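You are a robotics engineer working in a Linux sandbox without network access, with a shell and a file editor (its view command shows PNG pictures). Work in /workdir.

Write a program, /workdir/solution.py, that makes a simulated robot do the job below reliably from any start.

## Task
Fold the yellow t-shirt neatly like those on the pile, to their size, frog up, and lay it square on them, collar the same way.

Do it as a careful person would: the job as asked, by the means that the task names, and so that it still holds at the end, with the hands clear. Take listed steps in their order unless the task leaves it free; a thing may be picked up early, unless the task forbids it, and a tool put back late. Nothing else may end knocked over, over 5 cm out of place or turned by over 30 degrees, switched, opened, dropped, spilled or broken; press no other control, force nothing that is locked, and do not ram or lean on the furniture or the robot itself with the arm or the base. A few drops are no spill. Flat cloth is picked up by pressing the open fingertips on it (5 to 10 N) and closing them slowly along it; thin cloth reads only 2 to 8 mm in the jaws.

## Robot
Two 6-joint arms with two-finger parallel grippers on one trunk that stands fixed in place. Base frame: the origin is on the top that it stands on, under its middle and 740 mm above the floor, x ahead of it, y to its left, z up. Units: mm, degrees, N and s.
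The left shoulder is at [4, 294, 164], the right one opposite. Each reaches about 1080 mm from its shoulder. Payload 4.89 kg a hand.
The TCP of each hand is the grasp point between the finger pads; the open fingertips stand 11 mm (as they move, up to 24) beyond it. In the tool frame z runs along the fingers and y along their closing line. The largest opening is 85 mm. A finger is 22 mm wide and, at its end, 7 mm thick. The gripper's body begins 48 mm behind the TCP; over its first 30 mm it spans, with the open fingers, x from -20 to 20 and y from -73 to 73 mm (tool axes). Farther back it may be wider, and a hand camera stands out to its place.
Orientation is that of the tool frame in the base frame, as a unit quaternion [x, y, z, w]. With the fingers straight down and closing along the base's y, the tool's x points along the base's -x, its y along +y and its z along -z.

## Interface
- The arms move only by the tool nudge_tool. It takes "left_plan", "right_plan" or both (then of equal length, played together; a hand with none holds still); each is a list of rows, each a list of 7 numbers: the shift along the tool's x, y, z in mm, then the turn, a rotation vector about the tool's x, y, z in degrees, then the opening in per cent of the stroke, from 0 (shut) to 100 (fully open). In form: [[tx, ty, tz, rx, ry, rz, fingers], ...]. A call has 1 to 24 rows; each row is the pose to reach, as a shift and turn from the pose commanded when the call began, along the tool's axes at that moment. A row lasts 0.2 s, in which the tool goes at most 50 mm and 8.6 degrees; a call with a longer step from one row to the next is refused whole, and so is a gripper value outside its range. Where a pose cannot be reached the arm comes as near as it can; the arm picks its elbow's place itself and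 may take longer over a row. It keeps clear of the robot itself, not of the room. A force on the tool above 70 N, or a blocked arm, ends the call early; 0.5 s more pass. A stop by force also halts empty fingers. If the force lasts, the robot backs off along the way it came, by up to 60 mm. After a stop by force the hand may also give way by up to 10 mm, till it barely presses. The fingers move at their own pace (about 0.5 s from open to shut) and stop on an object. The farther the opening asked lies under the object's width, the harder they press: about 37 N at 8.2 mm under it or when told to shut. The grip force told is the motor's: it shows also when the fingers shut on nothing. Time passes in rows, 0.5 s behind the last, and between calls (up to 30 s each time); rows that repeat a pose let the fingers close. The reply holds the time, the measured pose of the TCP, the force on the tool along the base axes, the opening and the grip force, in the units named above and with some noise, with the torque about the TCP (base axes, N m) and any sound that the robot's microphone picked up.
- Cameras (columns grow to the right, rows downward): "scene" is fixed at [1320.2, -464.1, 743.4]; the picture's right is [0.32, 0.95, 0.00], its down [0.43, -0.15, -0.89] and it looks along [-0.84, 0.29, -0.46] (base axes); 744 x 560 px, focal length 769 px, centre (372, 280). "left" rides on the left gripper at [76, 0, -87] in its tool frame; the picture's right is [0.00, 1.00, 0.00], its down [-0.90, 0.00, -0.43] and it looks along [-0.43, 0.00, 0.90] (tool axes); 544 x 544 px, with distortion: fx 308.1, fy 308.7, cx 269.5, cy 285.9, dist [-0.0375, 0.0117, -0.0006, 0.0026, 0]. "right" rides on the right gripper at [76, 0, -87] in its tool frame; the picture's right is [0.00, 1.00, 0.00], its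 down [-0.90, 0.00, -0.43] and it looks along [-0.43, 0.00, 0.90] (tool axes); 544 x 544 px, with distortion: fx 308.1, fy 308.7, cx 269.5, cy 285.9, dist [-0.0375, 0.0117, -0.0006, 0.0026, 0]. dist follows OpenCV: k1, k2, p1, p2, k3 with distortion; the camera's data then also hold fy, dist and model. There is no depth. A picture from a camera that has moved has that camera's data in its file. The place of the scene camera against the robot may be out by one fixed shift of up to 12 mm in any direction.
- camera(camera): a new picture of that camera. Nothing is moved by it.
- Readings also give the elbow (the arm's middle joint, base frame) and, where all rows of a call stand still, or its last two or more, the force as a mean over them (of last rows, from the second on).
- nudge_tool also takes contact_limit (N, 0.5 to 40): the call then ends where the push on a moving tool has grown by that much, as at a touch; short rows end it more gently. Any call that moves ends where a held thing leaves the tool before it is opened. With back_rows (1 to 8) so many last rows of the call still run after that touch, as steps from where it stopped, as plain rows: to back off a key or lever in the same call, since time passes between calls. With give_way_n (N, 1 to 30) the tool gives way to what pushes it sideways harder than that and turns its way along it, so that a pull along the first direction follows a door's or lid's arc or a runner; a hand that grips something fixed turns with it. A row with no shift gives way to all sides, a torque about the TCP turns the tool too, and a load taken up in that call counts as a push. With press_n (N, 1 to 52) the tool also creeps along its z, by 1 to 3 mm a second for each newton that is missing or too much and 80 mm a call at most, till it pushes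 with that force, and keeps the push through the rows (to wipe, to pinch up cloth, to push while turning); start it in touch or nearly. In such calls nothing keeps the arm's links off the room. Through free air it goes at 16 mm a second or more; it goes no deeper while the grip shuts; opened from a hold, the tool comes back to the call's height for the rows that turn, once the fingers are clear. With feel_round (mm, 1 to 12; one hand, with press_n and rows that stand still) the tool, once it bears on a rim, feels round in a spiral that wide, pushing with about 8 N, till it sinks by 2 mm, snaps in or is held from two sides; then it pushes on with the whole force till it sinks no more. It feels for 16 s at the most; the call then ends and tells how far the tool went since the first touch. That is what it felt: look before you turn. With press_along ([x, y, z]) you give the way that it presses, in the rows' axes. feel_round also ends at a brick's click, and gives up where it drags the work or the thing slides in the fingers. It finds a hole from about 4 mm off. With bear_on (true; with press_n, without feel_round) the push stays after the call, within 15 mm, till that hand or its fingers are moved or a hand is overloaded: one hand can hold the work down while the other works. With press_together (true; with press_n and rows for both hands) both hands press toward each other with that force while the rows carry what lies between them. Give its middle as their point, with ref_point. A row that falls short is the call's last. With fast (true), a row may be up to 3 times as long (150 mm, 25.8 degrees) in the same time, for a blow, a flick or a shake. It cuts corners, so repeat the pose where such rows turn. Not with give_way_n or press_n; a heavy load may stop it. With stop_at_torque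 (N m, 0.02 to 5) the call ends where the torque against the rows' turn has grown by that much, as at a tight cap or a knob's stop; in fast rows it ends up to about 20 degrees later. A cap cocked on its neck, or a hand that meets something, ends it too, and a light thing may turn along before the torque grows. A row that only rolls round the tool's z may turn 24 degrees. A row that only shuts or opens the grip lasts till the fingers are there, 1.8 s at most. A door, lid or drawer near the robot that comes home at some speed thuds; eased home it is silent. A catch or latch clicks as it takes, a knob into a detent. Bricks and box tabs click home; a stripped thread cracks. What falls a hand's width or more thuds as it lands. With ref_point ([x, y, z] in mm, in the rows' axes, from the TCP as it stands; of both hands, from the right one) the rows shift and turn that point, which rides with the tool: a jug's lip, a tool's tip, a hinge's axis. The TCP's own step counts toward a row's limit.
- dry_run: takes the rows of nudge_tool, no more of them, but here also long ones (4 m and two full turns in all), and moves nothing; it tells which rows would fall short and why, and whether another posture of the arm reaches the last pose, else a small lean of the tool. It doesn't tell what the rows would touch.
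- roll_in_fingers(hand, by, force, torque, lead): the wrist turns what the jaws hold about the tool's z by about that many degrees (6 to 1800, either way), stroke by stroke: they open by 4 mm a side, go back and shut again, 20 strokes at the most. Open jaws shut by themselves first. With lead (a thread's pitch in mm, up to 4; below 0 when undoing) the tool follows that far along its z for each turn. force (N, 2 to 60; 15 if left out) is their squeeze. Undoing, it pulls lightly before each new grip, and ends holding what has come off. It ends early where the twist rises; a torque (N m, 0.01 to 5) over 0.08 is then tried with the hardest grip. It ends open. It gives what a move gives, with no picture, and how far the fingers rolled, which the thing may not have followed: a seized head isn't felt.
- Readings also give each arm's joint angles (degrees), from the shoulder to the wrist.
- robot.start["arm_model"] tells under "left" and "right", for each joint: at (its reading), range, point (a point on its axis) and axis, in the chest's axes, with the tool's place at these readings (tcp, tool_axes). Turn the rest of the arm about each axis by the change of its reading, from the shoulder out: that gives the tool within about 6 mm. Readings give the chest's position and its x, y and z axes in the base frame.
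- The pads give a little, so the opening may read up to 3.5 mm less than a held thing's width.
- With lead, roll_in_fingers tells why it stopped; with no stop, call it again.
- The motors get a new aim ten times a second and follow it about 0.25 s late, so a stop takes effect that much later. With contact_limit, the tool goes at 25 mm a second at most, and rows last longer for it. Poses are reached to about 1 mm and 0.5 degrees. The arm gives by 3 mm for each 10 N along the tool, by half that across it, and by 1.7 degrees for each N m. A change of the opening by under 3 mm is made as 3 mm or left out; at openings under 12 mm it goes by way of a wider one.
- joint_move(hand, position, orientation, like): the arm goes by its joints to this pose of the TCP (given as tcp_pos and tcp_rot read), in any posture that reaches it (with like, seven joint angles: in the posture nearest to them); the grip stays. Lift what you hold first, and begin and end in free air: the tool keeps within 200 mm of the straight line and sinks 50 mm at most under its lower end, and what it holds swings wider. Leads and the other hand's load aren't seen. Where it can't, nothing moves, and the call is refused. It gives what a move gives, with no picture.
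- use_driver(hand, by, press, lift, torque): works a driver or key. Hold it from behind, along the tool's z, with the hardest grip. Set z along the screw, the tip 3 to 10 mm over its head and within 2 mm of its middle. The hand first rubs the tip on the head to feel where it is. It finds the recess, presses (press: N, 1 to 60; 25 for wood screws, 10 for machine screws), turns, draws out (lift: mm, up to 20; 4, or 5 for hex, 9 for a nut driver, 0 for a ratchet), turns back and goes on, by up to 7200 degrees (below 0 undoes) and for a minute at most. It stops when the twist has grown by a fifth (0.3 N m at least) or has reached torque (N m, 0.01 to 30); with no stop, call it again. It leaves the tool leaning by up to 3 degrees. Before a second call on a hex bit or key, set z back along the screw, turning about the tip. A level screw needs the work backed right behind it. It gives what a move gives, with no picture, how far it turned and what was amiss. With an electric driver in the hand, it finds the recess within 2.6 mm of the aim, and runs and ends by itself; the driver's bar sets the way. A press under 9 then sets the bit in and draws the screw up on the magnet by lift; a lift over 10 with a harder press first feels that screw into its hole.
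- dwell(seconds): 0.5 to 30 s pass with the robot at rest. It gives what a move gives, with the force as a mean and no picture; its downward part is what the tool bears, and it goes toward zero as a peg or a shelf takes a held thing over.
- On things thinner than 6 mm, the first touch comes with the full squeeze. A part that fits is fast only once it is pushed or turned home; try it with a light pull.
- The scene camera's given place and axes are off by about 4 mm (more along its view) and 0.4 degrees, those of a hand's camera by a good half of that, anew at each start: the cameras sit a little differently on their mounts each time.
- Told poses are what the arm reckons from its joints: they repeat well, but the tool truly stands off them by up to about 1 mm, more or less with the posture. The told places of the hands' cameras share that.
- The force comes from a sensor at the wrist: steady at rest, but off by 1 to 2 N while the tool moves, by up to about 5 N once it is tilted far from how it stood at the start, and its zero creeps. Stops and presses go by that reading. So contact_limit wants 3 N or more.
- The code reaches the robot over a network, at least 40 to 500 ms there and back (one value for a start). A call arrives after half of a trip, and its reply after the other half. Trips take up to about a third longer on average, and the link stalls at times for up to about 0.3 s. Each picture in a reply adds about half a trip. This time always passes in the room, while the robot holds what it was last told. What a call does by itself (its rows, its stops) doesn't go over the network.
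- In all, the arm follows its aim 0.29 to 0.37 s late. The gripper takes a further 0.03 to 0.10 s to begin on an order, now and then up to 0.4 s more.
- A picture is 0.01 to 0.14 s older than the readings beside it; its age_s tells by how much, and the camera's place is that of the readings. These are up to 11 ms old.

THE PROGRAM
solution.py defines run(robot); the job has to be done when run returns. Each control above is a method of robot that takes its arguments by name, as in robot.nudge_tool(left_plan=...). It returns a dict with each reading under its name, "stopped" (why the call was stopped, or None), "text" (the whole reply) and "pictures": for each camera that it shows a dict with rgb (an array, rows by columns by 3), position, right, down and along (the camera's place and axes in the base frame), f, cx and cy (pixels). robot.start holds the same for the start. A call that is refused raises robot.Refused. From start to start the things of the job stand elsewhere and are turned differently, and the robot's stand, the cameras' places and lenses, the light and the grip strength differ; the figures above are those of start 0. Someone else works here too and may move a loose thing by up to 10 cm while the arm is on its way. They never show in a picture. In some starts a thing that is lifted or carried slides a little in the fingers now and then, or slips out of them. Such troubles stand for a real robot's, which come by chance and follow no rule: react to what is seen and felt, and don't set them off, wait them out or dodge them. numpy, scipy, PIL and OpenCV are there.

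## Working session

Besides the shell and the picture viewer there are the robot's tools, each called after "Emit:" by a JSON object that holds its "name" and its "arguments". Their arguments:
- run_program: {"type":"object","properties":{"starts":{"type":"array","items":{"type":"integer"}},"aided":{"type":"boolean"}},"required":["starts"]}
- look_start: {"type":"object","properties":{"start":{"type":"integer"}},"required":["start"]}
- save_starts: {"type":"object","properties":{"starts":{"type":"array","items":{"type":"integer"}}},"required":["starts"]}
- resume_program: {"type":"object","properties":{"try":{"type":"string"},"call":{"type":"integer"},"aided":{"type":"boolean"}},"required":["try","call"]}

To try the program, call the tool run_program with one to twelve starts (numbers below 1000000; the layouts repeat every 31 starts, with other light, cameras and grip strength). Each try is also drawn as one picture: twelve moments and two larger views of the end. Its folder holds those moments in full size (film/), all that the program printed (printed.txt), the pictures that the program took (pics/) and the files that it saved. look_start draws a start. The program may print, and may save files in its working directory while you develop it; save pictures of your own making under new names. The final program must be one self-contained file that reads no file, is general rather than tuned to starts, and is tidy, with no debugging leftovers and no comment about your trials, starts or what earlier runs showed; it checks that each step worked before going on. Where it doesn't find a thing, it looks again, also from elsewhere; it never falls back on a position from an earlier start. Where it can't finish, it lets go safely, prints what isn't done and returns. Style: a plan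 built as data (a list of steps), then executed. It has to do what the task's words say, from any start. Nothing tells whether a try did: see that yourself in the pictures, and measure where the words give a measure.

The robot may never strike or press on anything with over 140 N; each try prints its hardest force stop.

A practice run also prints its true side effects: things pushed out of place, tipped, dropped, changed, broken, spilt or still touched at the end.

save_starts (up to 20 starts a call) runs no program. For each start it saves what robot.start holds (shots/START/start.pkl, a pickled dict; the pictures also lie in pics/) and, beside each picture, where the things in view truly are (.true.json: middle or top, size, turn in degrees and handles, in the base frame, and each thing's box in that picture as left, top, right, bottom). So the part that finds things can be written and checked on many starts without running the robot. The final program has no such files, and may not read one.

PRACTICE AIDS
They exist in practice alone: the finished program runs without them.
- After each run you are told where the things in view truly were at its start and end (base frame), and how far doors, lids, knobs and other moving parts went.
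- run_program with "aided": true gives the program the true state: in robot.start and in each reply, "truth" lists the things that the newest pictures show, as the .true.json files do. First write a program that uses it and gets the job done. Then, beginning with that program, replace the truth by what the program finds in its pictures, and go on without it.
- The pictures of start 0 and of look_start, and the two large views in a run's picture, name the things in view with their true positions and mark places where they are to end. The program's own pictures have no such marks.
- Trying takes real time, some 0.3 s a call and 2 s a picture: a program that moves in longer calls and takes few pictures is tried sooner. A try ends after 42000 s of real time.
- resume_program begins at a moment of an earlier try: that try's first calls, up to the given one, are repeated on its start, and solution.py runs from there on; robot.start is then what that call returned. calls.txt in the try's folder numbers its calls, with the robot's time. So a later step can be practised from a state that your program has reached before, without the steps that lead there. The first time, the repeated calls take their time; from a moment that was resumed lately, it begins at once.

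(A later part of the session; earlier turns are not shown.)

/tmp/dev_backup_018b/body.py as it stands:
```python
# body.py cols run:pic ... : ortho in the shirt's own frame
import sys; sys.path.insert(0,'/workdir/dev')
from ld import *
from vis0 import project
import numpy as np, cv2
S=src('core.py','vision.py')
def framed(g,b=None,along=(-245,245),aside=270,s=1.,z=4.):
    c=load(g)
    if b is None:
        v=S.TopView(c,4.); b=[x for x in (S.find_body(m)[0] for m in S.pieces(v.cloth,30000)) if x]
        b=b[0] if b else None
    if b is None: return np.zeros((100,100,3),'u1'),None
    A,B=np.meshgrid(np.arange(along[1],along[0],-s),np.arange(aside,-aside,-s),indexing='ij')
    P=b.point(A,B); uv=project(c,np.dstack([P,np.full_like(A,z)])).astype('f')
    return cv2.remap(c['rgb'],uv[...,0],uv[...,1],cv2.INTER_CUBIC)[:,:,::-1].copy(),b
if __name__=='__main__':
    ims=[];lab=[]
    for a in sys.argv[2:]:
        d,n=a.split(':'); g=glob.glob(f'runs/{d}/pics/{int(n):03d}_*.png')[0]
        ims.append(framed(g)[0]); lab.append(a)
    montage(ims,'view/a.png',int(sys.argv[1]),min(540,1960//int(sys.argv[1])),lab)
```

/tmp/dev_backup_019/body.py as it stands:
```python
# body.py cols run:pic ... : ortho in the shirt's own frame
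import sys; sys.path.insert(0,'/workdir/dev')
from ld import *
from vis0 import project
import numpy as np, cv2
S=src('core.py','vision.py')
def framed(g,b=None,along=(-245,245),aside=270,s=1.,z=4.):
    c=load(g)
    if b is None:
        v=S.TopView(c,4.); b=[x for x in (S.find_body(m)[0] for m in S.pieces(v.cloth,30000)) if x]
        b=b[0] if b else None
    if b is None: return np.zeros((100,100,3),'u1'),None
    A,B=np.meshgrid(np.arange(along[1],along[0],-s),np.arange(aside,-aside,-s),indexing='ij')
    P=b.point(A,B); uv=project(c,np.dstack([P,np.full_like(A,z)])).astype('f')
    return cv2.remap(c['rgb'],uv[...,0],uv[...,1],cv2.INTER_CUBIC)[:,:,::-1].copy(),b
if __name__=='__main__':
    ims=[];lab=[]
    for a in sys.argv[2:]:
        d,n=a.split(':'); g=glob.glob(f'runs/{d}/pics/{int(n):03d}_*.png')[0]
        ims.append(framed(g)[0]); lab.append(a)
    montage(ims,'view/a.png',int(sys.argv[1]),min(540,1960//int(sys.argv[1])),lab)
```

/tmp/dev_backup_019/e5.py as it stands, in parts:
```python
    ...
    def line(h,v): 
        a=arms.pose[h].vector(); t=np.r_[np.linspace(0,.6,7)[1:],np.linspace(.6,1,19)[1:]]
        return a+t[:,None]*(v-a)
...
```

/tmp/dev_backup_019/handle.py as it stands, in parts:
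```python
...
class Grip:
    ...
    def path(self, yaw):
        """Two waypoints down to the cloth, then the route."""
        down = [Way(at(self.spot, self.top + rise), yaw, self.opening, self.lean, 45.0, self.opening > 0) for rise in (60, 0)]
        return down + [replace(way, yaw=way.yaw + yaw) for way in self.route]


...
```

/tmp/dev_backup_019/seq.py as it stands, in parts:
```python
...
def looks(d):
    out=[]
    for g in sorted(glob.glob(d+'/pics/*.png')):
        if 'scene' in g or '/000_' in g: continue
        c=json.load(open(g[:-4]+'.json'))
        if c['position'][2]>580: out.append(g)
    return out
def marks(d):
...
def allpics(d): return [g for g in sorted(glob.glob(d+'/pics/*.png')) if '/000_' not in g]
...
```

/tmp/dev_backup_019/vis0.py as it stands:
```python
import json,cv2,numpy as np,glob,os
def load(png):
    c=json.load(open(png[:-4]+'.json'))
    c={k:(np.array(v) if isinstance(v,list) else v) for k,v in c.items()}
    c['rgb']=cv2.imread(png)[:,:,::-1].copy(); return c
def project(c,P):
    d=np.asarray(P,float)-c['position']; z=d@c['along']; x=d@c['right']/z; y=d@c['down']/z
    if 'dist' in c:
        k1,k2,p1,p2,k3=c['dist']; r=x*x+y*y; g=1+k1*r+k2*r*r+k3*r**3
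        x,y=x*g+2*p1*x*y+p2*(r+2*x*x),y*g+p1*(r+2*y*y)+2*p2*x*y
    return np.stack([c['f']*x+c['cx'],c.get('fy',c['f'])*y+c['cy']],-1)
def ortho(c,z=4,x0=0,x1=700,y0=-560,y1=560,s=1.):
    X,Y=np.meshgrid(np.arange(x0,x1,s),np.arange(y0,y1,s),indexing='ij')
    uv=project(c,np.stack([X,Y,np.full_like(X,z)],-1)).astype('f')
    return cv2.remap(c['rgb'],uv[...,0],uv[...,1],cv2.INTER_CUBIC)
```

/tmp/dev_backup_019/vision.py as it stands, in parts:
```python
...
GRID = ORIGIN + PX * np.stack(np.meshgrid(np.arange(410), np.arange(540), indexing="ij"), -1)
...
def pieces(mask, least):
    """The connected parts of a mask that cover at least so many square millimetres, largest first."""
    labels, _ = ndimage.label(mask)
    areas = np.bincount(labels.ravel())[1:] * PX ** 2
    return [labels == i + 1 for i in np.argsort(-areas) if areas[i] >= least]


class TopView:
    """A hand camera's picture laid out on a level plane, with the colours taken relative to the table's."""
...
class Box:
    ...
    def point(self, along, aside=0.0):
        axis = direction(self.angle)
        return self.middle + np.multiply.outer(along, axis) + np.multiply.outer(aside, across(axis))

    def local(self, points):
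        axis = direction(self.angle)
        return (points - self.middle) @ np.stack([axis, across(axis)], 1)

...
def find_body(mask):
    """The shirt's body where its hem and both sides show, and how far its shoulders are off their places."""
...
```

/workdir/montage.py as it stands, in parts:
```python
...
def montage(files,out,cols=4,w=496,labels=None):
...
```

```bash
cd /workdir; for s in 93 96 98 99 109 115; do echo == $s; grep '^pile' runs/019_start$s/log.txt; awk '/^packet/{buf=""} {buf=buf"\n"$0} END{print buf}' runs/019_start$s/log.txt | grep -v " pic " | cut -c1-130 | head -24; done; cat dev/why.py dev/ends.py dev/onpile.py dev/ld.py
```

```text
== 93
pile Box(middle=array([305.2, 286.8]), angle=-143.9640563702558, length=214.0, width=182.0) edge 645.0 Space(side={'left': 550.0, 'right': 620.0}, front=2000.0)

packet -25.551760969875907 206.82585055623738 -2.893089021640641 156.87761152611327 56.0
take 1 room 10 {'left': (array([579.8,  48.9]), -91), 'right': (array([570.2, -82.9]), 89)}
#58 t=191.0 (+7.6) real=32 rows=15  
      left tip [580.1  48.8  10.8] yaw -91 lean [6.2 5. ] F [-0.1, 0.4, 0.1] w 56.0 gf 0.3
      right tip [570.7 -83.1  11.4] yaw 89 lean [ 6.1 -5.1] F [1.0, 0.1, 0.2] w 55.2 gf 0.0
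#59 t=195.1 (+4.1) real=199 rows=4 {'press_n': 10.0} 
      left tip [579.2  47.2   7.3] yaw -91 lean [6.2 5.4] F [-2.3, 0.0, 11.9] w 9.2 gf 35.0
      right tip [570.7 -81.3   7.6] yaw 89 lean [ 6.  -5.4] F [-0.1, 1.1, 10.9] w 8.0 gf 31.8
#60 t=200.1 (+5.0) real=215 rows=18  
      left tip [405.  252.2 240.4] yaw -72 lean [ 0.  -0.2] F [-0.3, -0.8, -0.7] w 8.0 gf 31.2
      right tip [438.7 124.8 243.3] yaw 108 lean [-0.1 -8.7] F [0.6, -0.2, -1.6] w 7.6 gf 28.8
#61 t=204.7 (+4.6) real=465 rows=17  
      left tip [292.5 360.3 146.1] yaw -56 lean [ 0.1 -9. ] F [0.7, -0.5, -0.1] w 7.6 gf 30.1
      right tip [360.6 248.  147.5] yaw 124 lean [ 8.6 -9. ] F [0.5, 1.1, -0.1] w 7.6 gf 29.0
#62 t=209.3 (+4.6) real=277 rows=17  
      left tip [166.3 275.  129.2] yaw -56 lean [17.8 -9. ] F [1.8, -0.7, -1.2] w 33.6 gf 0.0
      right tip [233.6 163.3 128.5] yaw 124 lean [ -0.  -17.9] F [0.7, -0.1, -1.0] w 34.4 gf 0.0
#63 t=214.3 (+5.0) real=16 rows=18  
      left tip [375.  288.  398.3] yaw -0 lean [12.1  0.1] F [0.2, 0.0, -0.6] w 84.8 gf 0.0
      right tip [ 491.1 -150.9  543. ] yaw -0 lean [11.7 -0.1] F [0.6, 0.2, 0.5] w 85.2 gf 0.0
slid -2
on pile [-1.5 -5.3] -2.429135676113077 -0.11008873347286396
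STEP smooth the shoulders
== 96
pile Box(middle=array([343. , 297.4]), angle=161.50669024043984, length=214.0, width=182.0) edge 641.0 Space(side={'left': 550.0, 'right': 620.0}, front=2000.0)

packet -18.783575924734937 212.75422365298456 -0.07479756784026392 148.53779957771954 56.0
take 1 room 7 {'left': (array([566. ,  46.4]), -88), 'right': (array([569.6, -85.6]), 92)}
#50 t=145.4 (+6.3) real=66 rows=15  
      left tip [566.4  45.6  10.5] yaw -88 lean [5.9 5.1] F [1.1, -0.5, 1.2] w 55.5 gf 0.0
      right tip [569.5 -85.6  10.1] yaw 92 lean [ 6.1 -4.9] F [-0.3, 0.1, -0.3] w 55.2 gf 0.2
#51 t=148.3 (+2.9) real=259 rows=4 {'press_n': 10.0} 
      left tip [566.   43.6   5.5] yaw -88 lean [5.7 5.7] F [-0.5, 0.8, 10.7] w 8.1 gf 30.3
      right tip [568.9 -84.6   9. ] yaw 92 lean [ 6.2 -5.3] F [-2.3, 1.0, 11.8] w 9.3 gf 38.7
#52 t=152.5 (+4.2) real=329 rows=16  
      left tip [460.2 184.8 234.3] yaw -99 lean [0.  0.2] F [0.4, -1.4, 0.6] w 7.5 gf 29.1
      right tip [440.2  53.4 235.1] yaw 81 lean [-0.  -8.9] F [0.2, 0.9, -1.2] w 8.4 gf 36.3
#53 t=156.4 (+3.9) real=287 rows=16  
      left tip [382.3 354.3 125.5] yaw -109 lean [-0.1 -0.1] F [0.8, -1.1, 0.4] w 7.5 gf 29.5
      right tip [338.1 229.4 129. ] yaw 70 lean [-0.1 -8.8] F [0.4, 1.5, -1.3] w 8.4 gf 36.1
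#54 t=160.2 (+3.8) real=220 rows=16  
      left tip [257.8 399.3 133.7] yaw -110 lean [ 8.9 -9. ] F [-1.3, -0.6, -0.6] w 33.9 gf 0.2
      right tip [213.1 274.3 147.5] yaw 70 lean [ 54.1 -18.2] F [-0.5, -0.6, -1.7] w 34.5 gf 0.1
#55 t=164.2 (+4.0) real=23 rows=15  
      left tip [414.  297.5 397.4] yaw -0 lean [11.9 -0. ] F [-0.4, -0.7, -0.4] w 85.2 gf 0.0
      right tip [ 491.2 -150.7  542.7] yaw 0 lean [12.3 -0.2] F [-0.4, -0.5, -0.5] w 85.2 gf 0.1
slid -2
on pile [ 0.7 14.2] -0.07422320661319759 4.818639196708347
STEP smooth the shoulders
== 98
pile Box(middle=array([370.3, 276.5]), angle=174.47987602744038, length=214.0, width=182.0) edge 587.0 Space(side={'left': 550.0, 'right': 620.0}, front=2000.0)

packet -31.181225298232327 209.44366239117727 -4.450942500994145 155.6248876894096 66.0
take 1 room 11 {'left': (array([533.7, -39.1]), -95), 'right': (array([ 511. , -169.6]), 85)}
#57 t=197.1 (+8.0) real=33 rows=15  
      left tip [533.4 -39.7   9.9] yaw -95 lean [ 5.9 -0.5] F [-0.4, 0.0, 0.2] w 67.2 gf 0.1
      right tip [ 511.8 -169.    11.1] yaw 85 lean [ 5.6 -5.8] F [0.0, 0.6, 0.2] w 66.5 gf 0.0
#58 t=203.9 (+6.8) real=389 rows=4 {'press_n': 10.0} 
      left tip [533.2 -40.1   6.5] yaw -95 lean [ 6.2 -0.3] F [-1.8, -0.6, 10.2] w 8.0 gf 27.0
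      right tip [ 511.6 -167.6    7.7] yaw 85 lean [ 5.2 -5.7] F [0.9, 1.6, 9.7] w 7.7 gf 19.9
#59 t=208.4 (+4.5) real=418 rows=15  
      left tip [445.3 121.4 238.9] yaw -95 lean [-0.1 -0.1] F [-0.3, -0.5, -0.6] w 7.1 gf 23.3
      right tip [422.   -7.6 241.4] yaw 85 lean [ 0.1 -9.1] F [-0.4, 0.1, 0.2] w 7.1 gf 18.0
#60 t=212.6 (+4.2) real=279 rows=15  
      left tip [459.9 333.4 180.4] yaw -96 lean [-0.4 -0.2] F [-0.2, 0.2, 0.1] w 7.1 gf 23.7
      right tip [437.7 205.2 182.2] yaw 85 lean [ 0.1 -9.1] F [0.1, 1.3, 0.4] w 7.1 gf 18.8
#61 t=216.8 (+4.2) real=218 rows=15  
      left tip [271.2 351.9 136.4] yaw -96 lean [ 0.1 -0.1] F [-0.1, 0.2, -0.1] w 50.3 gf 0.0
      right tip [248.  224.9 143.7] yaw 84 lean [ 8.9 -9.1] F [0.6, 0.0, -0.4] w 50.0 gf 0.0
#62 t=220.5 (+3.7) real=41 rows=13  
      left tip [442.5 277.6 398.3] yaw 0 lean [11.8 -0.2] F [-0.4, 1.2, -0.3] w 85.2 gf 0.0
      right tip [ 490.7 -150.7  542.9] yaw -0 lean [11.7 -0.2] F [0.3, 1.3, -0.7] w 85.2 gf 0.0
slid -1
on pile [  3.5 -18. ] -1.3546102414317431 0.4209558858996445
STEP smooth the shoulders
== 99
pile Box(middle=array([283.5, 315.4]), angle=-157.81676601214784, length=214.0, width=182.0) edge 641.0 Space(side={'left': 550.0, 'right': 620.0}, front=2000.0)

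packet -30.702770857710412 203.39516191511598 -3.6238465203484296 159.0979327728264 56.0
take 1 room 6 {'left': (array([558.3,  71.4]), -87), 'right': (array([558.3, -60.9]), 93)}
#84 t=286.7 (+7.7) real=28 rows=15  
      left tip [558.   71.    9.9] yaw -87 lean [5.7 5.2] F [0.5, -0.2, 0.3] w 56.4 gf 0.2
      right tip [558.7 -60.4  10.2] yaw 93 lean [ 6.4 -4.4] F [0.2, -1.2, 0.9] w 56.4 gf 0.0
#85 t=290.5 (+3.8) real=190 rows=4 {'press_n': 10.0} 
      left tip [557.8  69.8   6.4] yaw -87 lean [5.7 5.5] F [-2.1, -2.0, 12.1] w 8.4 gf 34.4
      right tip [558.5 -58.7   6.9] yaw 93 lean [ 6.2 -4.9] F [0.5, -0.4, 10.7] w 8.0 gf 34.3
#86 t=295.9 (+5.4) real=277 rows=16  
      left tip [405.5 212.3 242.4] yaw -79 lean [ 0.  -0.2] F [1.0, -1.1, 0.2] w 7.6 gf 30.7
      right tip [421.8  81.  245.1] yaw 101 lean [ 0.1 -9. ] F [0.1, -0.6, 0.8] w 7.6 gf 33.0
#87 t=300.1 (+4.2) real=187 rows=15  
      left tip [333.5 406.4 185.2] yaw -69 lean [-3.3 -9.1] F [0.8, -0.9, 0.7] w 7.6 gf 30.6
      right tip [373.3 281.2 187.4] yaw 111 lean [ -0.2 -18. ] F [0.7, -1.1, 0.6] w 7.6 gf 32.5
#88 t=305.0 (+4.9) real=188 rows=15  
      left tip [154.7 337.3 151.1] yaw -69 lean [ 27. -27.] F [1.8, -0.8, 1.1] w 50.0 gf 0.2
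      right tip [193.9 213.2 149.4] yaw 111 lean [ -0.1 -36.1] F [1.1, -2.9, 1.1] w 50.4 gf 0.1
#89 t=309.6 (+4.6) real=21 rows=17  
      left tip [352.2 315.8 398.4] yaw 0 lean [12.2  0. ] F [0.7, -1.3, -0.7] w 83.2 gf 0.1
      right tip [ 490.3 -150.5  542.7] yaw -0 lean [11.8 -0.3] F [-0.1, -0.8, 0.9] w 85.3 gf 0.0
slid -0
on pile [-10.3 -15.9] -9.323184863478446 2.1737953382423
STEP smooth the shoulders
== 109
pile Box(middle=array([ 213.5, -210. ]), angle=-22.254498519074215, length=214.0, width=182.0) edge 703.0 Space(side={'left': 620.0, 'right': 550.0}, front=788.0)

packet -21.960470766774666 204.49136854727396 -1.2716321726360178 150.4518393140486 56.0
take 1 room -1 {'right': (array([293.2, -47.1]), 92), 'left': (array([277.7,  84.6]), -88)}
#59 t=188.4 (+8.2) real=68 rows=16  
      left tip [277.2  85.4   9.2] yaw -88 lean [-5.8 -0.3] F [1.0, 0.3, 0.6] w 55.9 gf 0.0
      right tip [294.4 -48.6   9. ] yaw 91 lean [-5.8 -4.9] F [-0.2, -0.2, 0.2] w 55.7 gf 0.1
#60 t=194.9 (+6.5) real=420 rows=4 {'press_n': 10.0} 
      left tip [279.6  84.1   6.6] yaw -88 lean [-6.7  0. ] F [1.1, 0.8, 10.2] w 8.4 gf 32.8
      right tip [297.1 -47.1   5.5] yaw 91 lean [-6.4 -5.3] F [0.6, 0.2, 10.4] w 7.7 gf 15.8
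#61 t=199.7 (+4.8) real=186 rows=18  
      left tip [249.3 -11.4 236.2] yaw -100 lean [ 0.2 -0.3] F [0.9, -0.2, -0.3] w 7.9 gf 30.3
      right tip [ 237.4 -140.8  240.4] yaw 80 lean [17.8 -8.8] F [-0.7, 0.9, 0.1] w 7.2 gf 14.3
#62 t=204.4 (+4.7) real=229 rows=18  
      left tip [ 165.8 -136.7  155.2] yaw -112 lean [0.  8.8] F [0.6, -0.6, -0.2] w 7.9 gf 30.3
      right tip [ 127.7 -261.2  162.2] yaw 68 lean [40.8 15.7] F [-0.6, 1.8, 1.9] w 7.2 gf 14.1
#63 t=209.0 (+4.6) real=424 rows=18  
      left tip [ 316.7 -196.8  130.4] yaw -112 lean [0.1 8.7] F [0.8, -0.4, -0.2] w 34.1 gf 0.0
      right tip [ 277.8 -322.7  131.2] yaw 68 lean [9.  0.4] F [-0.8, 0.3, 0.6] w 34.1 gf 0.0
#64 t=213.2 (+4.2) real=15 rows=16  
      left tip [489.8 150.  543.7] yaw 0 lean [11.8  0. ] F [-0.8, -0.3, -0.7] w 85.2 gf 0.0
      right tip [ 341.6 -269.8  398.1] yaw -0 lean [12.   0.1] F [-0.5, 0.1, 0.3] w 85.2 gf 0.0
slid -14
on pile [-21.7  -3.5] 14.448932594985024 19.973055161958712
STEP smooth the shoulders
== 115
pile Box(middle=array([ 324.6, -307.3]), angle=-30.48756867444679, length=214.0, width=182.0) edge 701.0 Space(side={'left': 620.0, 'right': 550.0}, front=786.0)

packet -9.319344412988848 208.77645602251803 -5.092427755028979 133.84580043550685 65.0
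take 2 room -2 {'right': (array([279.9,  10.1]), 90), 'left': (array([265. , 142.1]), -90)}
#75 t=218.3 (+7.8) real=53 rows=15  
      left tip [264.9 141.9   9.9] yaw -90 lean [-6.  -0.2] F [-0.4, 0.2, 0.2] w 65.2 gf 0.1
      right tip [279.7  10.5  11.2] yaw 90 lean [-6.2 -5. ] F [0.8, 0.2, 0.2] w 65.2 gf 0.0
#76 t=222.0 (+3.7) real=339 rows=4 {'press_n': 10.0} 
      left tip [267.4 140.8   7.3] yaw -90 lean [-6.7 -0.1] F [1.7, 0.7, 10.8] w 8.4 gf 32.3
      right tip [282.7  12.7   6. ] yaw 90 lean [-6.7 -5.4] F [2.6, 1.8, 11.8] w 8.8 gf 35.3
#77 t=226.3 (+4.3) real=233 rows=16  
      left tip [331.2  25.6 217.7] yaw -101 lean [-0.2  0. ] F [0.0, -0.1, 0.0] w 8.0 gf 30.8
      right tip [ 320.7 -104.7  218.5] yaw 79 lean [ 8.9 -9. ] F [0.1, 1.9, -0.1] w 8.4 gf 34.1
#78 t=230.8 (+4.5) real=226 rows=15  
      left tip [ 273.2 -201.5  169.3] yaw -122 lean [-0.3 -0. ] F [-0.3, 0.0, -0.2] w 8.0 gf 29.7
      right tip [ 217.4 -318.2  173.8] yaw 58 lean [24.1 -9. ] F [-2.3, 2.0, 0.4] w 8.0 gf 32.6
#79 t=234.5 (+3.7) real=175 rows=15  
      left tip [ 433.3 -302.   137.3] yaw -122 lean [-0.1 -0.2] F [-0.4, 0.5, -0.2] w 50.0 gf 0.1
      right tip [ 376.7 -418.9  147.6] yaw 58 lean [-17.9   0.1] F [1.4, -0.7, -0.5] w 50.4 gf 0.1
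#80 t=238.9 (+4.4) real=35 rows=17  
      left tip [490.9 149.6 542.9] yaw 0 lean [11.9  0. ] F [-0.6, -0.4, -0.5] w 85.2 gf 0.0
      right tip [ 394.8 -309.4  397.2] yaw -0 lean [12.1  0.2] F [-1.0, 0.9, -0.1] w 85.2 gf 0.1
slid -9
on pile [-21.3   2.4] 0.0 13.744644901495434
STEP smooth the shoulders
import numpy as np
NAMES='reach span radius roll front wallE wallT table mast self'.split()
def why(S,poses,er):
    B={};txt=[]
    for h,P in poses.items():
        o=[S.arm_balls(h,v[:3],v[3],v[5:],v[4],er) for v in P]
        B[h]=np.concatenate([x[0] for x in o]); R=np.concatenate([x[1] for x in o])
        k,c=np.unravel_index(R.argmin(),R.shape); txt.append(f'{h[0]}:{NAMES[c]} {R.min():.0f} @{k}/{len(P)} {P[k].round()}')
    if len(B)==2:
        d=np.linalg.norm(B['left'][:,:,None]-B['right'][:,None],axis=-1)-S.RADII[:,None]-S.RADII-8
        k,a,b=np.unravel_index(d.argmin(),d.shape); txt.append(f'gap {d.min():.0f} balls {a},{b} @{k} {poses["left"][k].round()} {poses["right"][k].round()}')
    return '\n     '+'\n     '.join(txt)+'\n'
# collects (run, pile box, top pictures after laying)
import sys,re; sys.path.insert(0,'/workdir/dev')
from ld import *
import numpy as np, cv2, seq
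def collect(pats,S):
    out=[]
    for d in sorted(sum((glob.glob(p) for p in pats),[])):
        if not os.path.exists(d+'/log.txt'): continue
        P=[g for g in seq.allpics(d) if 'scene' not in g]; low=[g for g in P if 450<json.load(open(g[:-4]+'.json'))['position'][2]<660]
        txt=open(d+'/log.txt').read()
        if 'packet' not in txt: continue
        m=re.search(r'^pile Box\(middle=array\(\[ *(-?[\d.]+) *, *(-?[\d.]+) *\]\), angle=(?:np.float64\()?(-?[\d.]+)',txt,re.M)
        if not m: continue
        pile=S.Box(np.array([float(m[1]),float(m[2])]),float(m[3]),214,182); hand='left' if pile.middle[1]>0 else 'right'
        n=len(re.findall(r'pic '+hand,txt[txt.rindex('packet'):]))
        G=[g for g in P if hand in g]
        if n: out.append((d,pile,G[-n-1],G[-n:]))
    return out
if __name__=='__main__':
    S=src('core.py','vision.py')
    for d,p,ref,G in collect(['runs/01*'],S): print(d,p.middle,round(p.angle),ref[-14:],[g[-14:] for g in G])
# onpile.py cols pic:x:y:angle:z ... : ortho in the pile's true frame with its nominal box
import sys; sys.path.insert(0,'/workdir/dev')
from ld import *
from vis0 import project
import numpy as np, cv2
S=src('core.py','vision.py')
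def framed(g,x,y,ang,z,h=150,s=.5):
    c=load(g); b=S.Box(np.array([x,y]),ang,229,189)
    A,B=np.meshgrid(np.arange(h,-h,-s),np.arange(h,-h,-s),indexing='ij')
    uv=project(c,np.dstack([b.point(A,B),np.full_like(A,z)])).astype('f')
    im=cv2.remap(c['rgb'],uv[...,0],uv[...,1],cv2.INTER_CUBIC)[:,:,::-1].copy()
    for m,col in ((0,(255,0,0)),(25,(0,0,255)),(-25,(0,0,255))):
        cv2.rectangle(im,(int((h-94.5-m)/s),int((h-114.5-m)/s)),(int((h+94.5+m)/s),int((h+114.5+m)/s)),col,1)
    return im
if __name__=='__main__':
    ims=[];lab=[]
    for a in sys.argv[2:]:
        g,*r=a.split(':'); ims.append(framed(g,*map(float,r))); lab.append(g[5:].replace('pics/',''))
    montage(ims,'view/a.png',int(sys.argv[1]),min(600,1950//int(sys.argv[1])),lab)
import sys,glob,json,pickle,os,time; sys.path[:0]=['/workdir','/workdir/dev']
from vis0 import load, ortho
from montage import montage
def src(*names):
    g={}
    import types
    m=types.ModuleType('sol'); sys.modules['sol']=m
    exec(compile(''.join(open('/workdir/dev/'+n).read() for n in names),'sol','exec'),m.__dict__)
    return m
```

```bash
cd /workdir; cat > dev/neck.py <<'E'
import re,glob,json,sys,numpy as np
for d in sorted(sum((glob.glob(p) for p in sys.argv[1:]),[])):
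    L=open(d+'/log.txt').read().split('\n'); tr=None; body=None; out=[]
    for i,l in enumerate(L):
        m=re.match(r'#\d+ pic \w+ (\{.*)',l)
        if m: tr=json.loads(m[1])
        m=re.match(r'flat\? Box\(middle=array\(\[ *(-?[\d.]+) *, *(-?[\d.]+) *\]\), angle=np.float64\((-?[\d.e-]+)\), length=np.float64\(([\d.]+)\), width=np.float64\(([\d.]+)\)\) off ([\d.]+)',l)
        def loc(p):
            a=np.radians(body[2]); v=np.array(p[:2])-body[:2]; return np.round([v@[np.cos(a),np.sin(a)],v@[-np.sin(a),np.cos(a)]])
        if m:
            body=np.array(list(map(float,m.groups())))
            if tr and 'neck' in tr: out=['flat %s neck %s own %s'%(body[3:].round(),loc(tr['neck']),[list(loc(c)) for c in tr['own_corners']])]
        if l.startswith('packet') and tr and 'neck' in tr: out.append('\n     packet mid %.0f neck %s'%(float(l.split()[3]),loc(tr['neck'])))
        if l.startswith('on pile'): out.append(l[:32])
    if out: print(d[5:],*[o.replace('np.float64','') for o in out[:3]])
E
python3 dev/neck.py 'runs/019*' 'runs/018*'
```

```text
018_start62 flat [432. 309.   3.] neck [201. -10.] own [[(-219.0), (-157.0)], [(-219.0), (129.0)], [(88.0), (158.0)], [(74.0), (-221.0)]] 
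     packet mid 2 neck [197.  -3.]
018_start65 flat [432. 311.   3.] neck [202.   4.] own [[(-214.0), (-148.0)], [(-225.0), (140.0)], [(83.0), (171.0)], [(82.0), (-180.0)]] 
     packet mid -2 neck [193.  10.] on pile [21.8  1.8] -0.656560387
018_start69 flat [432. 288.   3.] neck [202.   8.] own [[(-210.0), (-152.0)], [(-201.0), (92.0)], [(85.0), (164.0)], [(70.0), (-132.0)]] 
     packet mid 5 neck [192.   2.] on pile [39.2  4.8] 2.4934382188
018_start75 flat [425. 314.   8.] neck [197.   9.] own [[(-215.0), (-158.0)], [(-213.0), (151.0)], [(83.0), (158.0)], [(93.0), (-177.0)]] 
     packet mid -0 neck [195.  12.] on pile [-1.7  3.2] -5.236110295
018_start82 flat [425. 310.   9.] neck [193.  12.] own [[(-210.0), (-152.0)], [(-224.0), (148.0)], [(92.0), (172.0)], [(101.0), (-154.0)]] 
     packet mid -6 neck [195.   7.] on pile [-41.3 -27.2] -66.599496
019_start100 flat [432. 302.   6.] neck [196.  11.] own [[(-225.0), (-154.0)], [(-221.0), (144.0)], [(67.0), (147.0)], [(71.0), (-153.0)]]
019_start109 flat [423. 303.   2.] neck [202.  -9.] own [[(-213.0), (-128.0)], [(-208.0), (149.0)], [(98.0), (189.0)], [(89.0), (-143.0)]] 
     packet mid -1 neck [196. -16.] on pile [-21.7  -3.5] 14.4489325
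019_start115 flat [436. 316.   6.] neck [202.  -4.] own [[(-220.0), (-163.0)], [(-219.0), (158.0)], [(110.0), (212.0)], [(42.0), (-114.0)]] 
     packet mid -2 neck [198. -18.] 
     packet mid -5 neck [195. -21.]
019_start93 flat [435. 312.   3.] neck [204.   4.] own [[(-216.0), (-140.0)], [(-223.0), (144.0)], [(78.0), (142.0)], [(82.0), (-160.0)]] 
     packet mid -3 neck [196.   6.] on pile [-1.5 -5.3] -2.429135676
019_start94 flat [425. 284.   8.] neck [192.   4.] own [[(-227.0), (-140.0)], [(-172.0), (99.0)], [(117.0), (159.0)], [(70.0), (-151.0)]]
019_start96 flat [425. 313.   8.] neck [203. -14.] own [[(-210.0), (-147.0)], [(-209.0), (150.0)], [(134.0), (225.0)], [(113.0), (-204.0)]] 
     packet mid -0 neck [203.  -9.] on pile [ 0.7 14.2] -0.074223206
019_start98 flat [424. 304.   3.] neck [204.   8.] own [[(-213.0), (-140.0)], [(-217.0), (132.0)], [(59.0), (163.0)], [(87.0), (-163.0)]] 
     packet mid -4 neck [200.  18.] on pile [  3.5 -18. ] -1.3546102
019_start99 flat [431. 310.   3.] neck [206.  10.] own [[(-219.0), (-145.0)], [(-211.0), (154.0)], [(74.0), (130.0)], [(89.0), (-195.0)]] 
     packet mid -4 neck [196.  14.] on pile [-10.3 -15.9] -9.3231848
```

```bash
cd /workdir; cat dev/steps.py; python3 dev/steps.py runs/019_start96 runs/019_start98 runs/019_start99 runs/019_start93 runs/019_start115
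```

```text
# steps.py runs... : shirt-frame views before side 1, side 2, hem fold, transfer (last occurrence)
import sys,re; sys.path.insert(0,'/workdir/dev')
from body import *
import seq
ims=[];lab=[]
for d in sys.argv[1:]:
    L=seq.looks(d); M=seq.marks(d); b=None; row=[]
    for key in ('first side','second side','the hem up','turn the'):
        G=[g for g in L if key in M.get(g,dict(t=''))['t']]
        if not G: row.append((np.zeros((490,540,3),'u1'),'')); continue
        if b is None: im,b=framed(G[0])
        else: im,_=framed(G[0],b)
        if b is not None:
            for x,y,yaw in M[G[0]]['g']:
                h=19.5*np.array([-np.sin(np.radians(yaw)),np.cos(np.radians(yaw))]); P=lambda q:(int(270-b.local(q)[1]),int(245-b.local(q)[0]))
                cv2.line(im,P([x,y]-h),P([x,y]+h),(255,0,0),1)
        row.append((im,d.split('start')[1]+'/'+os.path.basename(G[0])[:3]))
    for im,l in row: ims.append(im[:,20:-20] if im.shape[1]>200 else im); lab.append(l)
cols=8 if len(ims)>12 else 4
montage(ims,'view/a.png',cols,1960//cols,lab)
```

View /workdir/view/a.png

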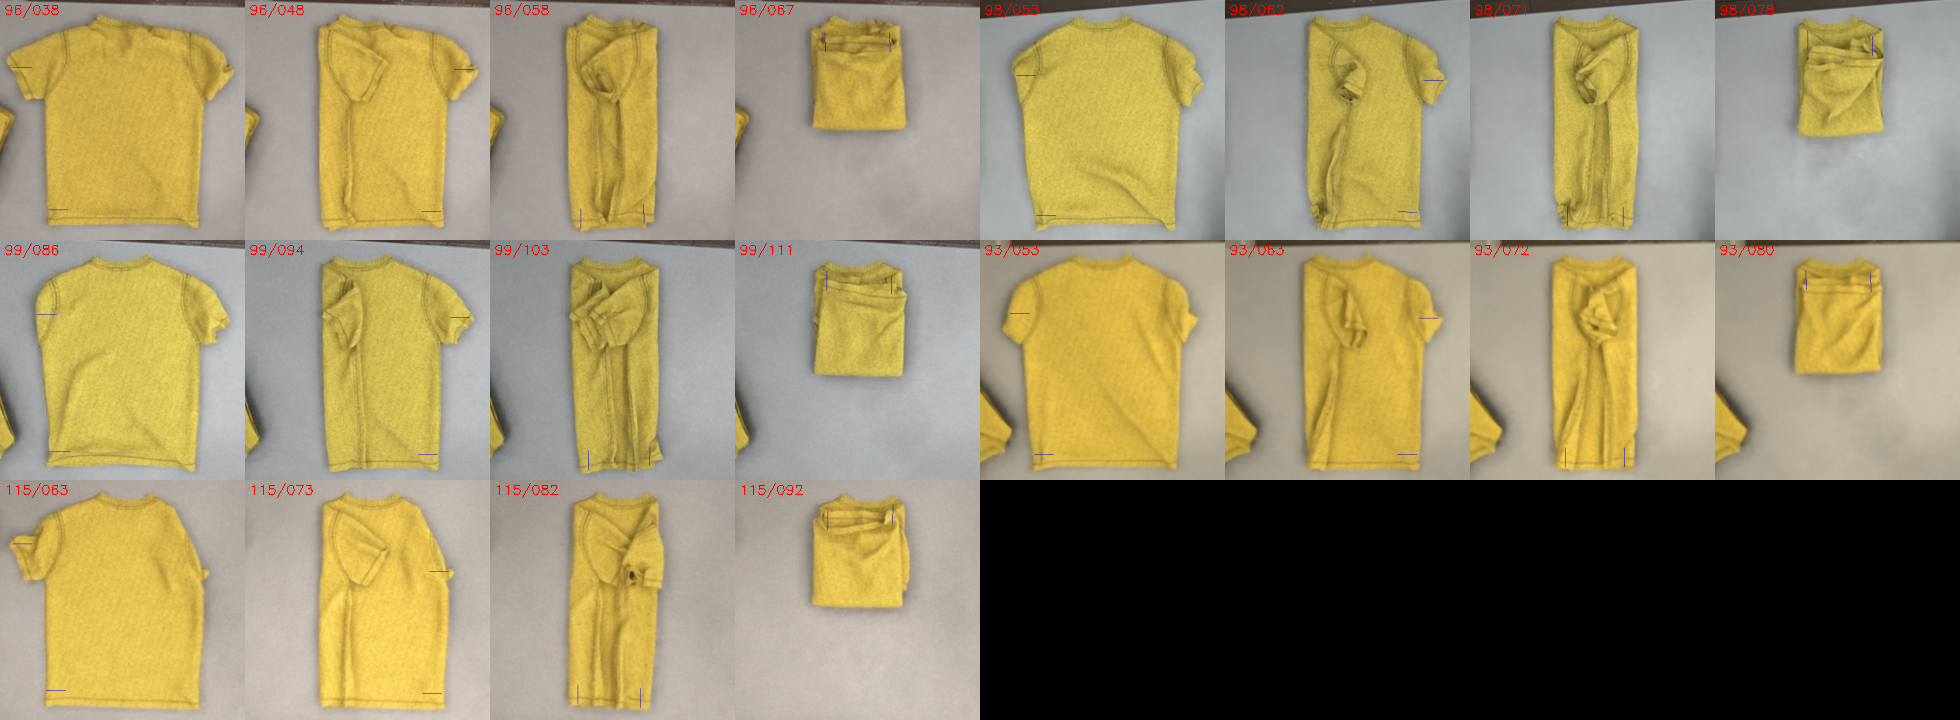

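```bash
cd /workdir; cat dev/body.py dev/masks.py; cat > dev/neck2.py <<'E'
import sys,re; sys.path.insert(0,'/workdir/dev')
from ld import *
import numpy as np, cv2, seq, onpile
from vis0 import project
S=onpile.S
ims=[];lab=[]
for d in sorted(sum((glob.glob(p) for p in sys.argv[1:]),[])):
    if not os.path.exists(d+'/log.txt'): continue
    L=seq.looks(d); M=seq.marks(d)
    txt=open(d+'/log.txt').read(); T=[json.loads(x) if x.strip() else None for x in re.findall(r'#\d+ pic \w+(.*)',txt)]; T=dict(zip(seq.allpics(d),T))
    b=None
    for key in ('first side','turn the'):
        G=[g for g in L if key in M.get(g,dict(t=''))['t']]
        if not G: continue
        g=G[0]; c=load(g); v=S.TopView(c,4.); m=S.pieces(v.cloth,4000)
        tr=T.get(g)
        if not tr: continue
        m=min(m,key=lambda p:np.linalg.norm(S.GRID[p].mean(0)-tr['centre'][:2]))
        if b is None: b,off=S.find_body(m)
        if b is None: break
        A,B=np.meshgrid(np.arange(240,100,-.5),np.arange(200,-200,-.5),indexing='ij')
        uv=project(c,np.dstack([b.point(A,B),np.full_like(A,4.)])).astype('f'); im=cv2.remap(c['rgb'],uv[...,0],uv[...,1],cv2.INTER_CUBIC)[:,:,::-1].copy()
        n=b.local(np.array(tr['neck'][:2])); cv2.circle(im,(int(2*(200-n[1])),int(2*(240-n[0]))),4,(0,0,255),-1); cv2.line(im,(400,0),(400,280),(255,0,0),1)
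        ims.append(im); lab.append(d[5:])
montage(ims,'view/a.png',4,490,lab)
E
python3 dev/neck2.py 'runs/019*' runs/018_start65 runs/018_start75
```

```text
# body.py cols run:pic ... : ortho in the shirt's own frame
import sys; sys.path.insert(0,'/workdir/dev')
from ld import *
from vis0 import project
import numpy as np, cv2
S=src('core.py','vision.py')
def framed(g,b=None,along=(-245,245),aside=270,s=1.,z=4.):
    c=load(g)
    if b is None:
        v=S.TopView(c,4.); b=[x for x in (S.find_body(m)[0] for m in S.pieces(v.cloth,30000)) if x]
        b=b[0] if b else None
    if b is None: return np.zeros((100,100,3),'u1'),None
    A,B=np.meshgrid(np.arange(along[1],along[0],-s),np.arange(aside,-aside,-s),indexing='ij')
    P=b.point(A,B); uv=project(c,np.dstack([P,np.full_like(A,z)])).astype('f')
    return cv2.remap(c['rgb'],uv[...,0],uv[...,1],cv2.INTER_CUBIC)[:,:,::-1].copy(),b
if __name__=='__main__':
    ims=[];lab=[]
    for a in sys.argv[2:]:
        d,n=a.split(':'); g=glob.glob(f'runs/{d}/pics/{int(n):03d}_*.png')[0]
        ims.append(framed(g)[0]); lab.append(a)
    montage(ims,'view/a.png',int(sys.argv[1]),min(540,1960//int(sys.argv[1])),lab)
import sys,re; sys.path.insert(0,'/workdir/dev')
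from ld import *
import numpy as np, cv2, seq
np.set_printoptions(precision=0,suppress=True,linewidth=200)
S=src('core.py','vision.py')
def shirt(d,g):
    txt=open(d+'/log.txt').read()
    m=re.search(r'^pile Box\(middle=array\(\[ *(-?[\d.]+) *, *(-?[\d.]+) *\]\), angle=(?:np.float64\()?(-?[\d.]+)',txt,re.M)
    pile=S.Box(np.array([float(m[1]),float(m[2])]),float(m[3]),214,182)
    v=S.TopView(load(g),4.); corners=pile.corners(10)
    shape=np.concatenate([v.shifted(corners,z) for z in (0,42)])
    b=v.cloth&~S.paint(cv2.convexHull(shape.astype('f'))[:,0])
    return v,next(iter(S.pieces(S.ndimage.binary_opening(b,iterations=2),4000)),None)
if __name__=='__main__':
  for d,n in (('63',43),('63',107),('69',62),('69',72),('69',81),('64',27),('64',39)):
    d='runs/018_start'+d; g=glob.glob(f'{d}/pics/{n:03d}_*.png')[0]; v,mask=shirt(d,g)
    rim=S.outline(mask); count=len(rim)
    back, ahead = (np.roll(rim, k, 0) - rim for k in (10, -10))
    bend = S.wrap(np.degrees(np.arctan2(ahead[:, 1], ahead[:, 0]) - np.arctan2(-back[:, 1], -back[:, 0])))
    corners = np.flatnonzero((bend > 40) & (bend + np.arange(count) * 1e-6 == S.ndimage.maximum_filter1d(bend + np.arange(count) * 1e-6, 21, mode="wrap")))
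    print(g,[(rim[i],round(bend[i])) for i in corners])
    for i,j in S.itertools.permutations(corners,2):
        edge, chord = np.roll(rim, -i, 0)[:(j - i) % count + 1], rim[j] - rim[i]
        dev=np.abs((edge - rim[i]) @ S.across(S.unit(chord))).max()
        if 240<np.linalg.norm(chord)<345 and dev<40: print('   ',rim[i],rim[j],round(np.linalg.norm(chord)),round(dev),round(S.stitching(v,edge),3))
```

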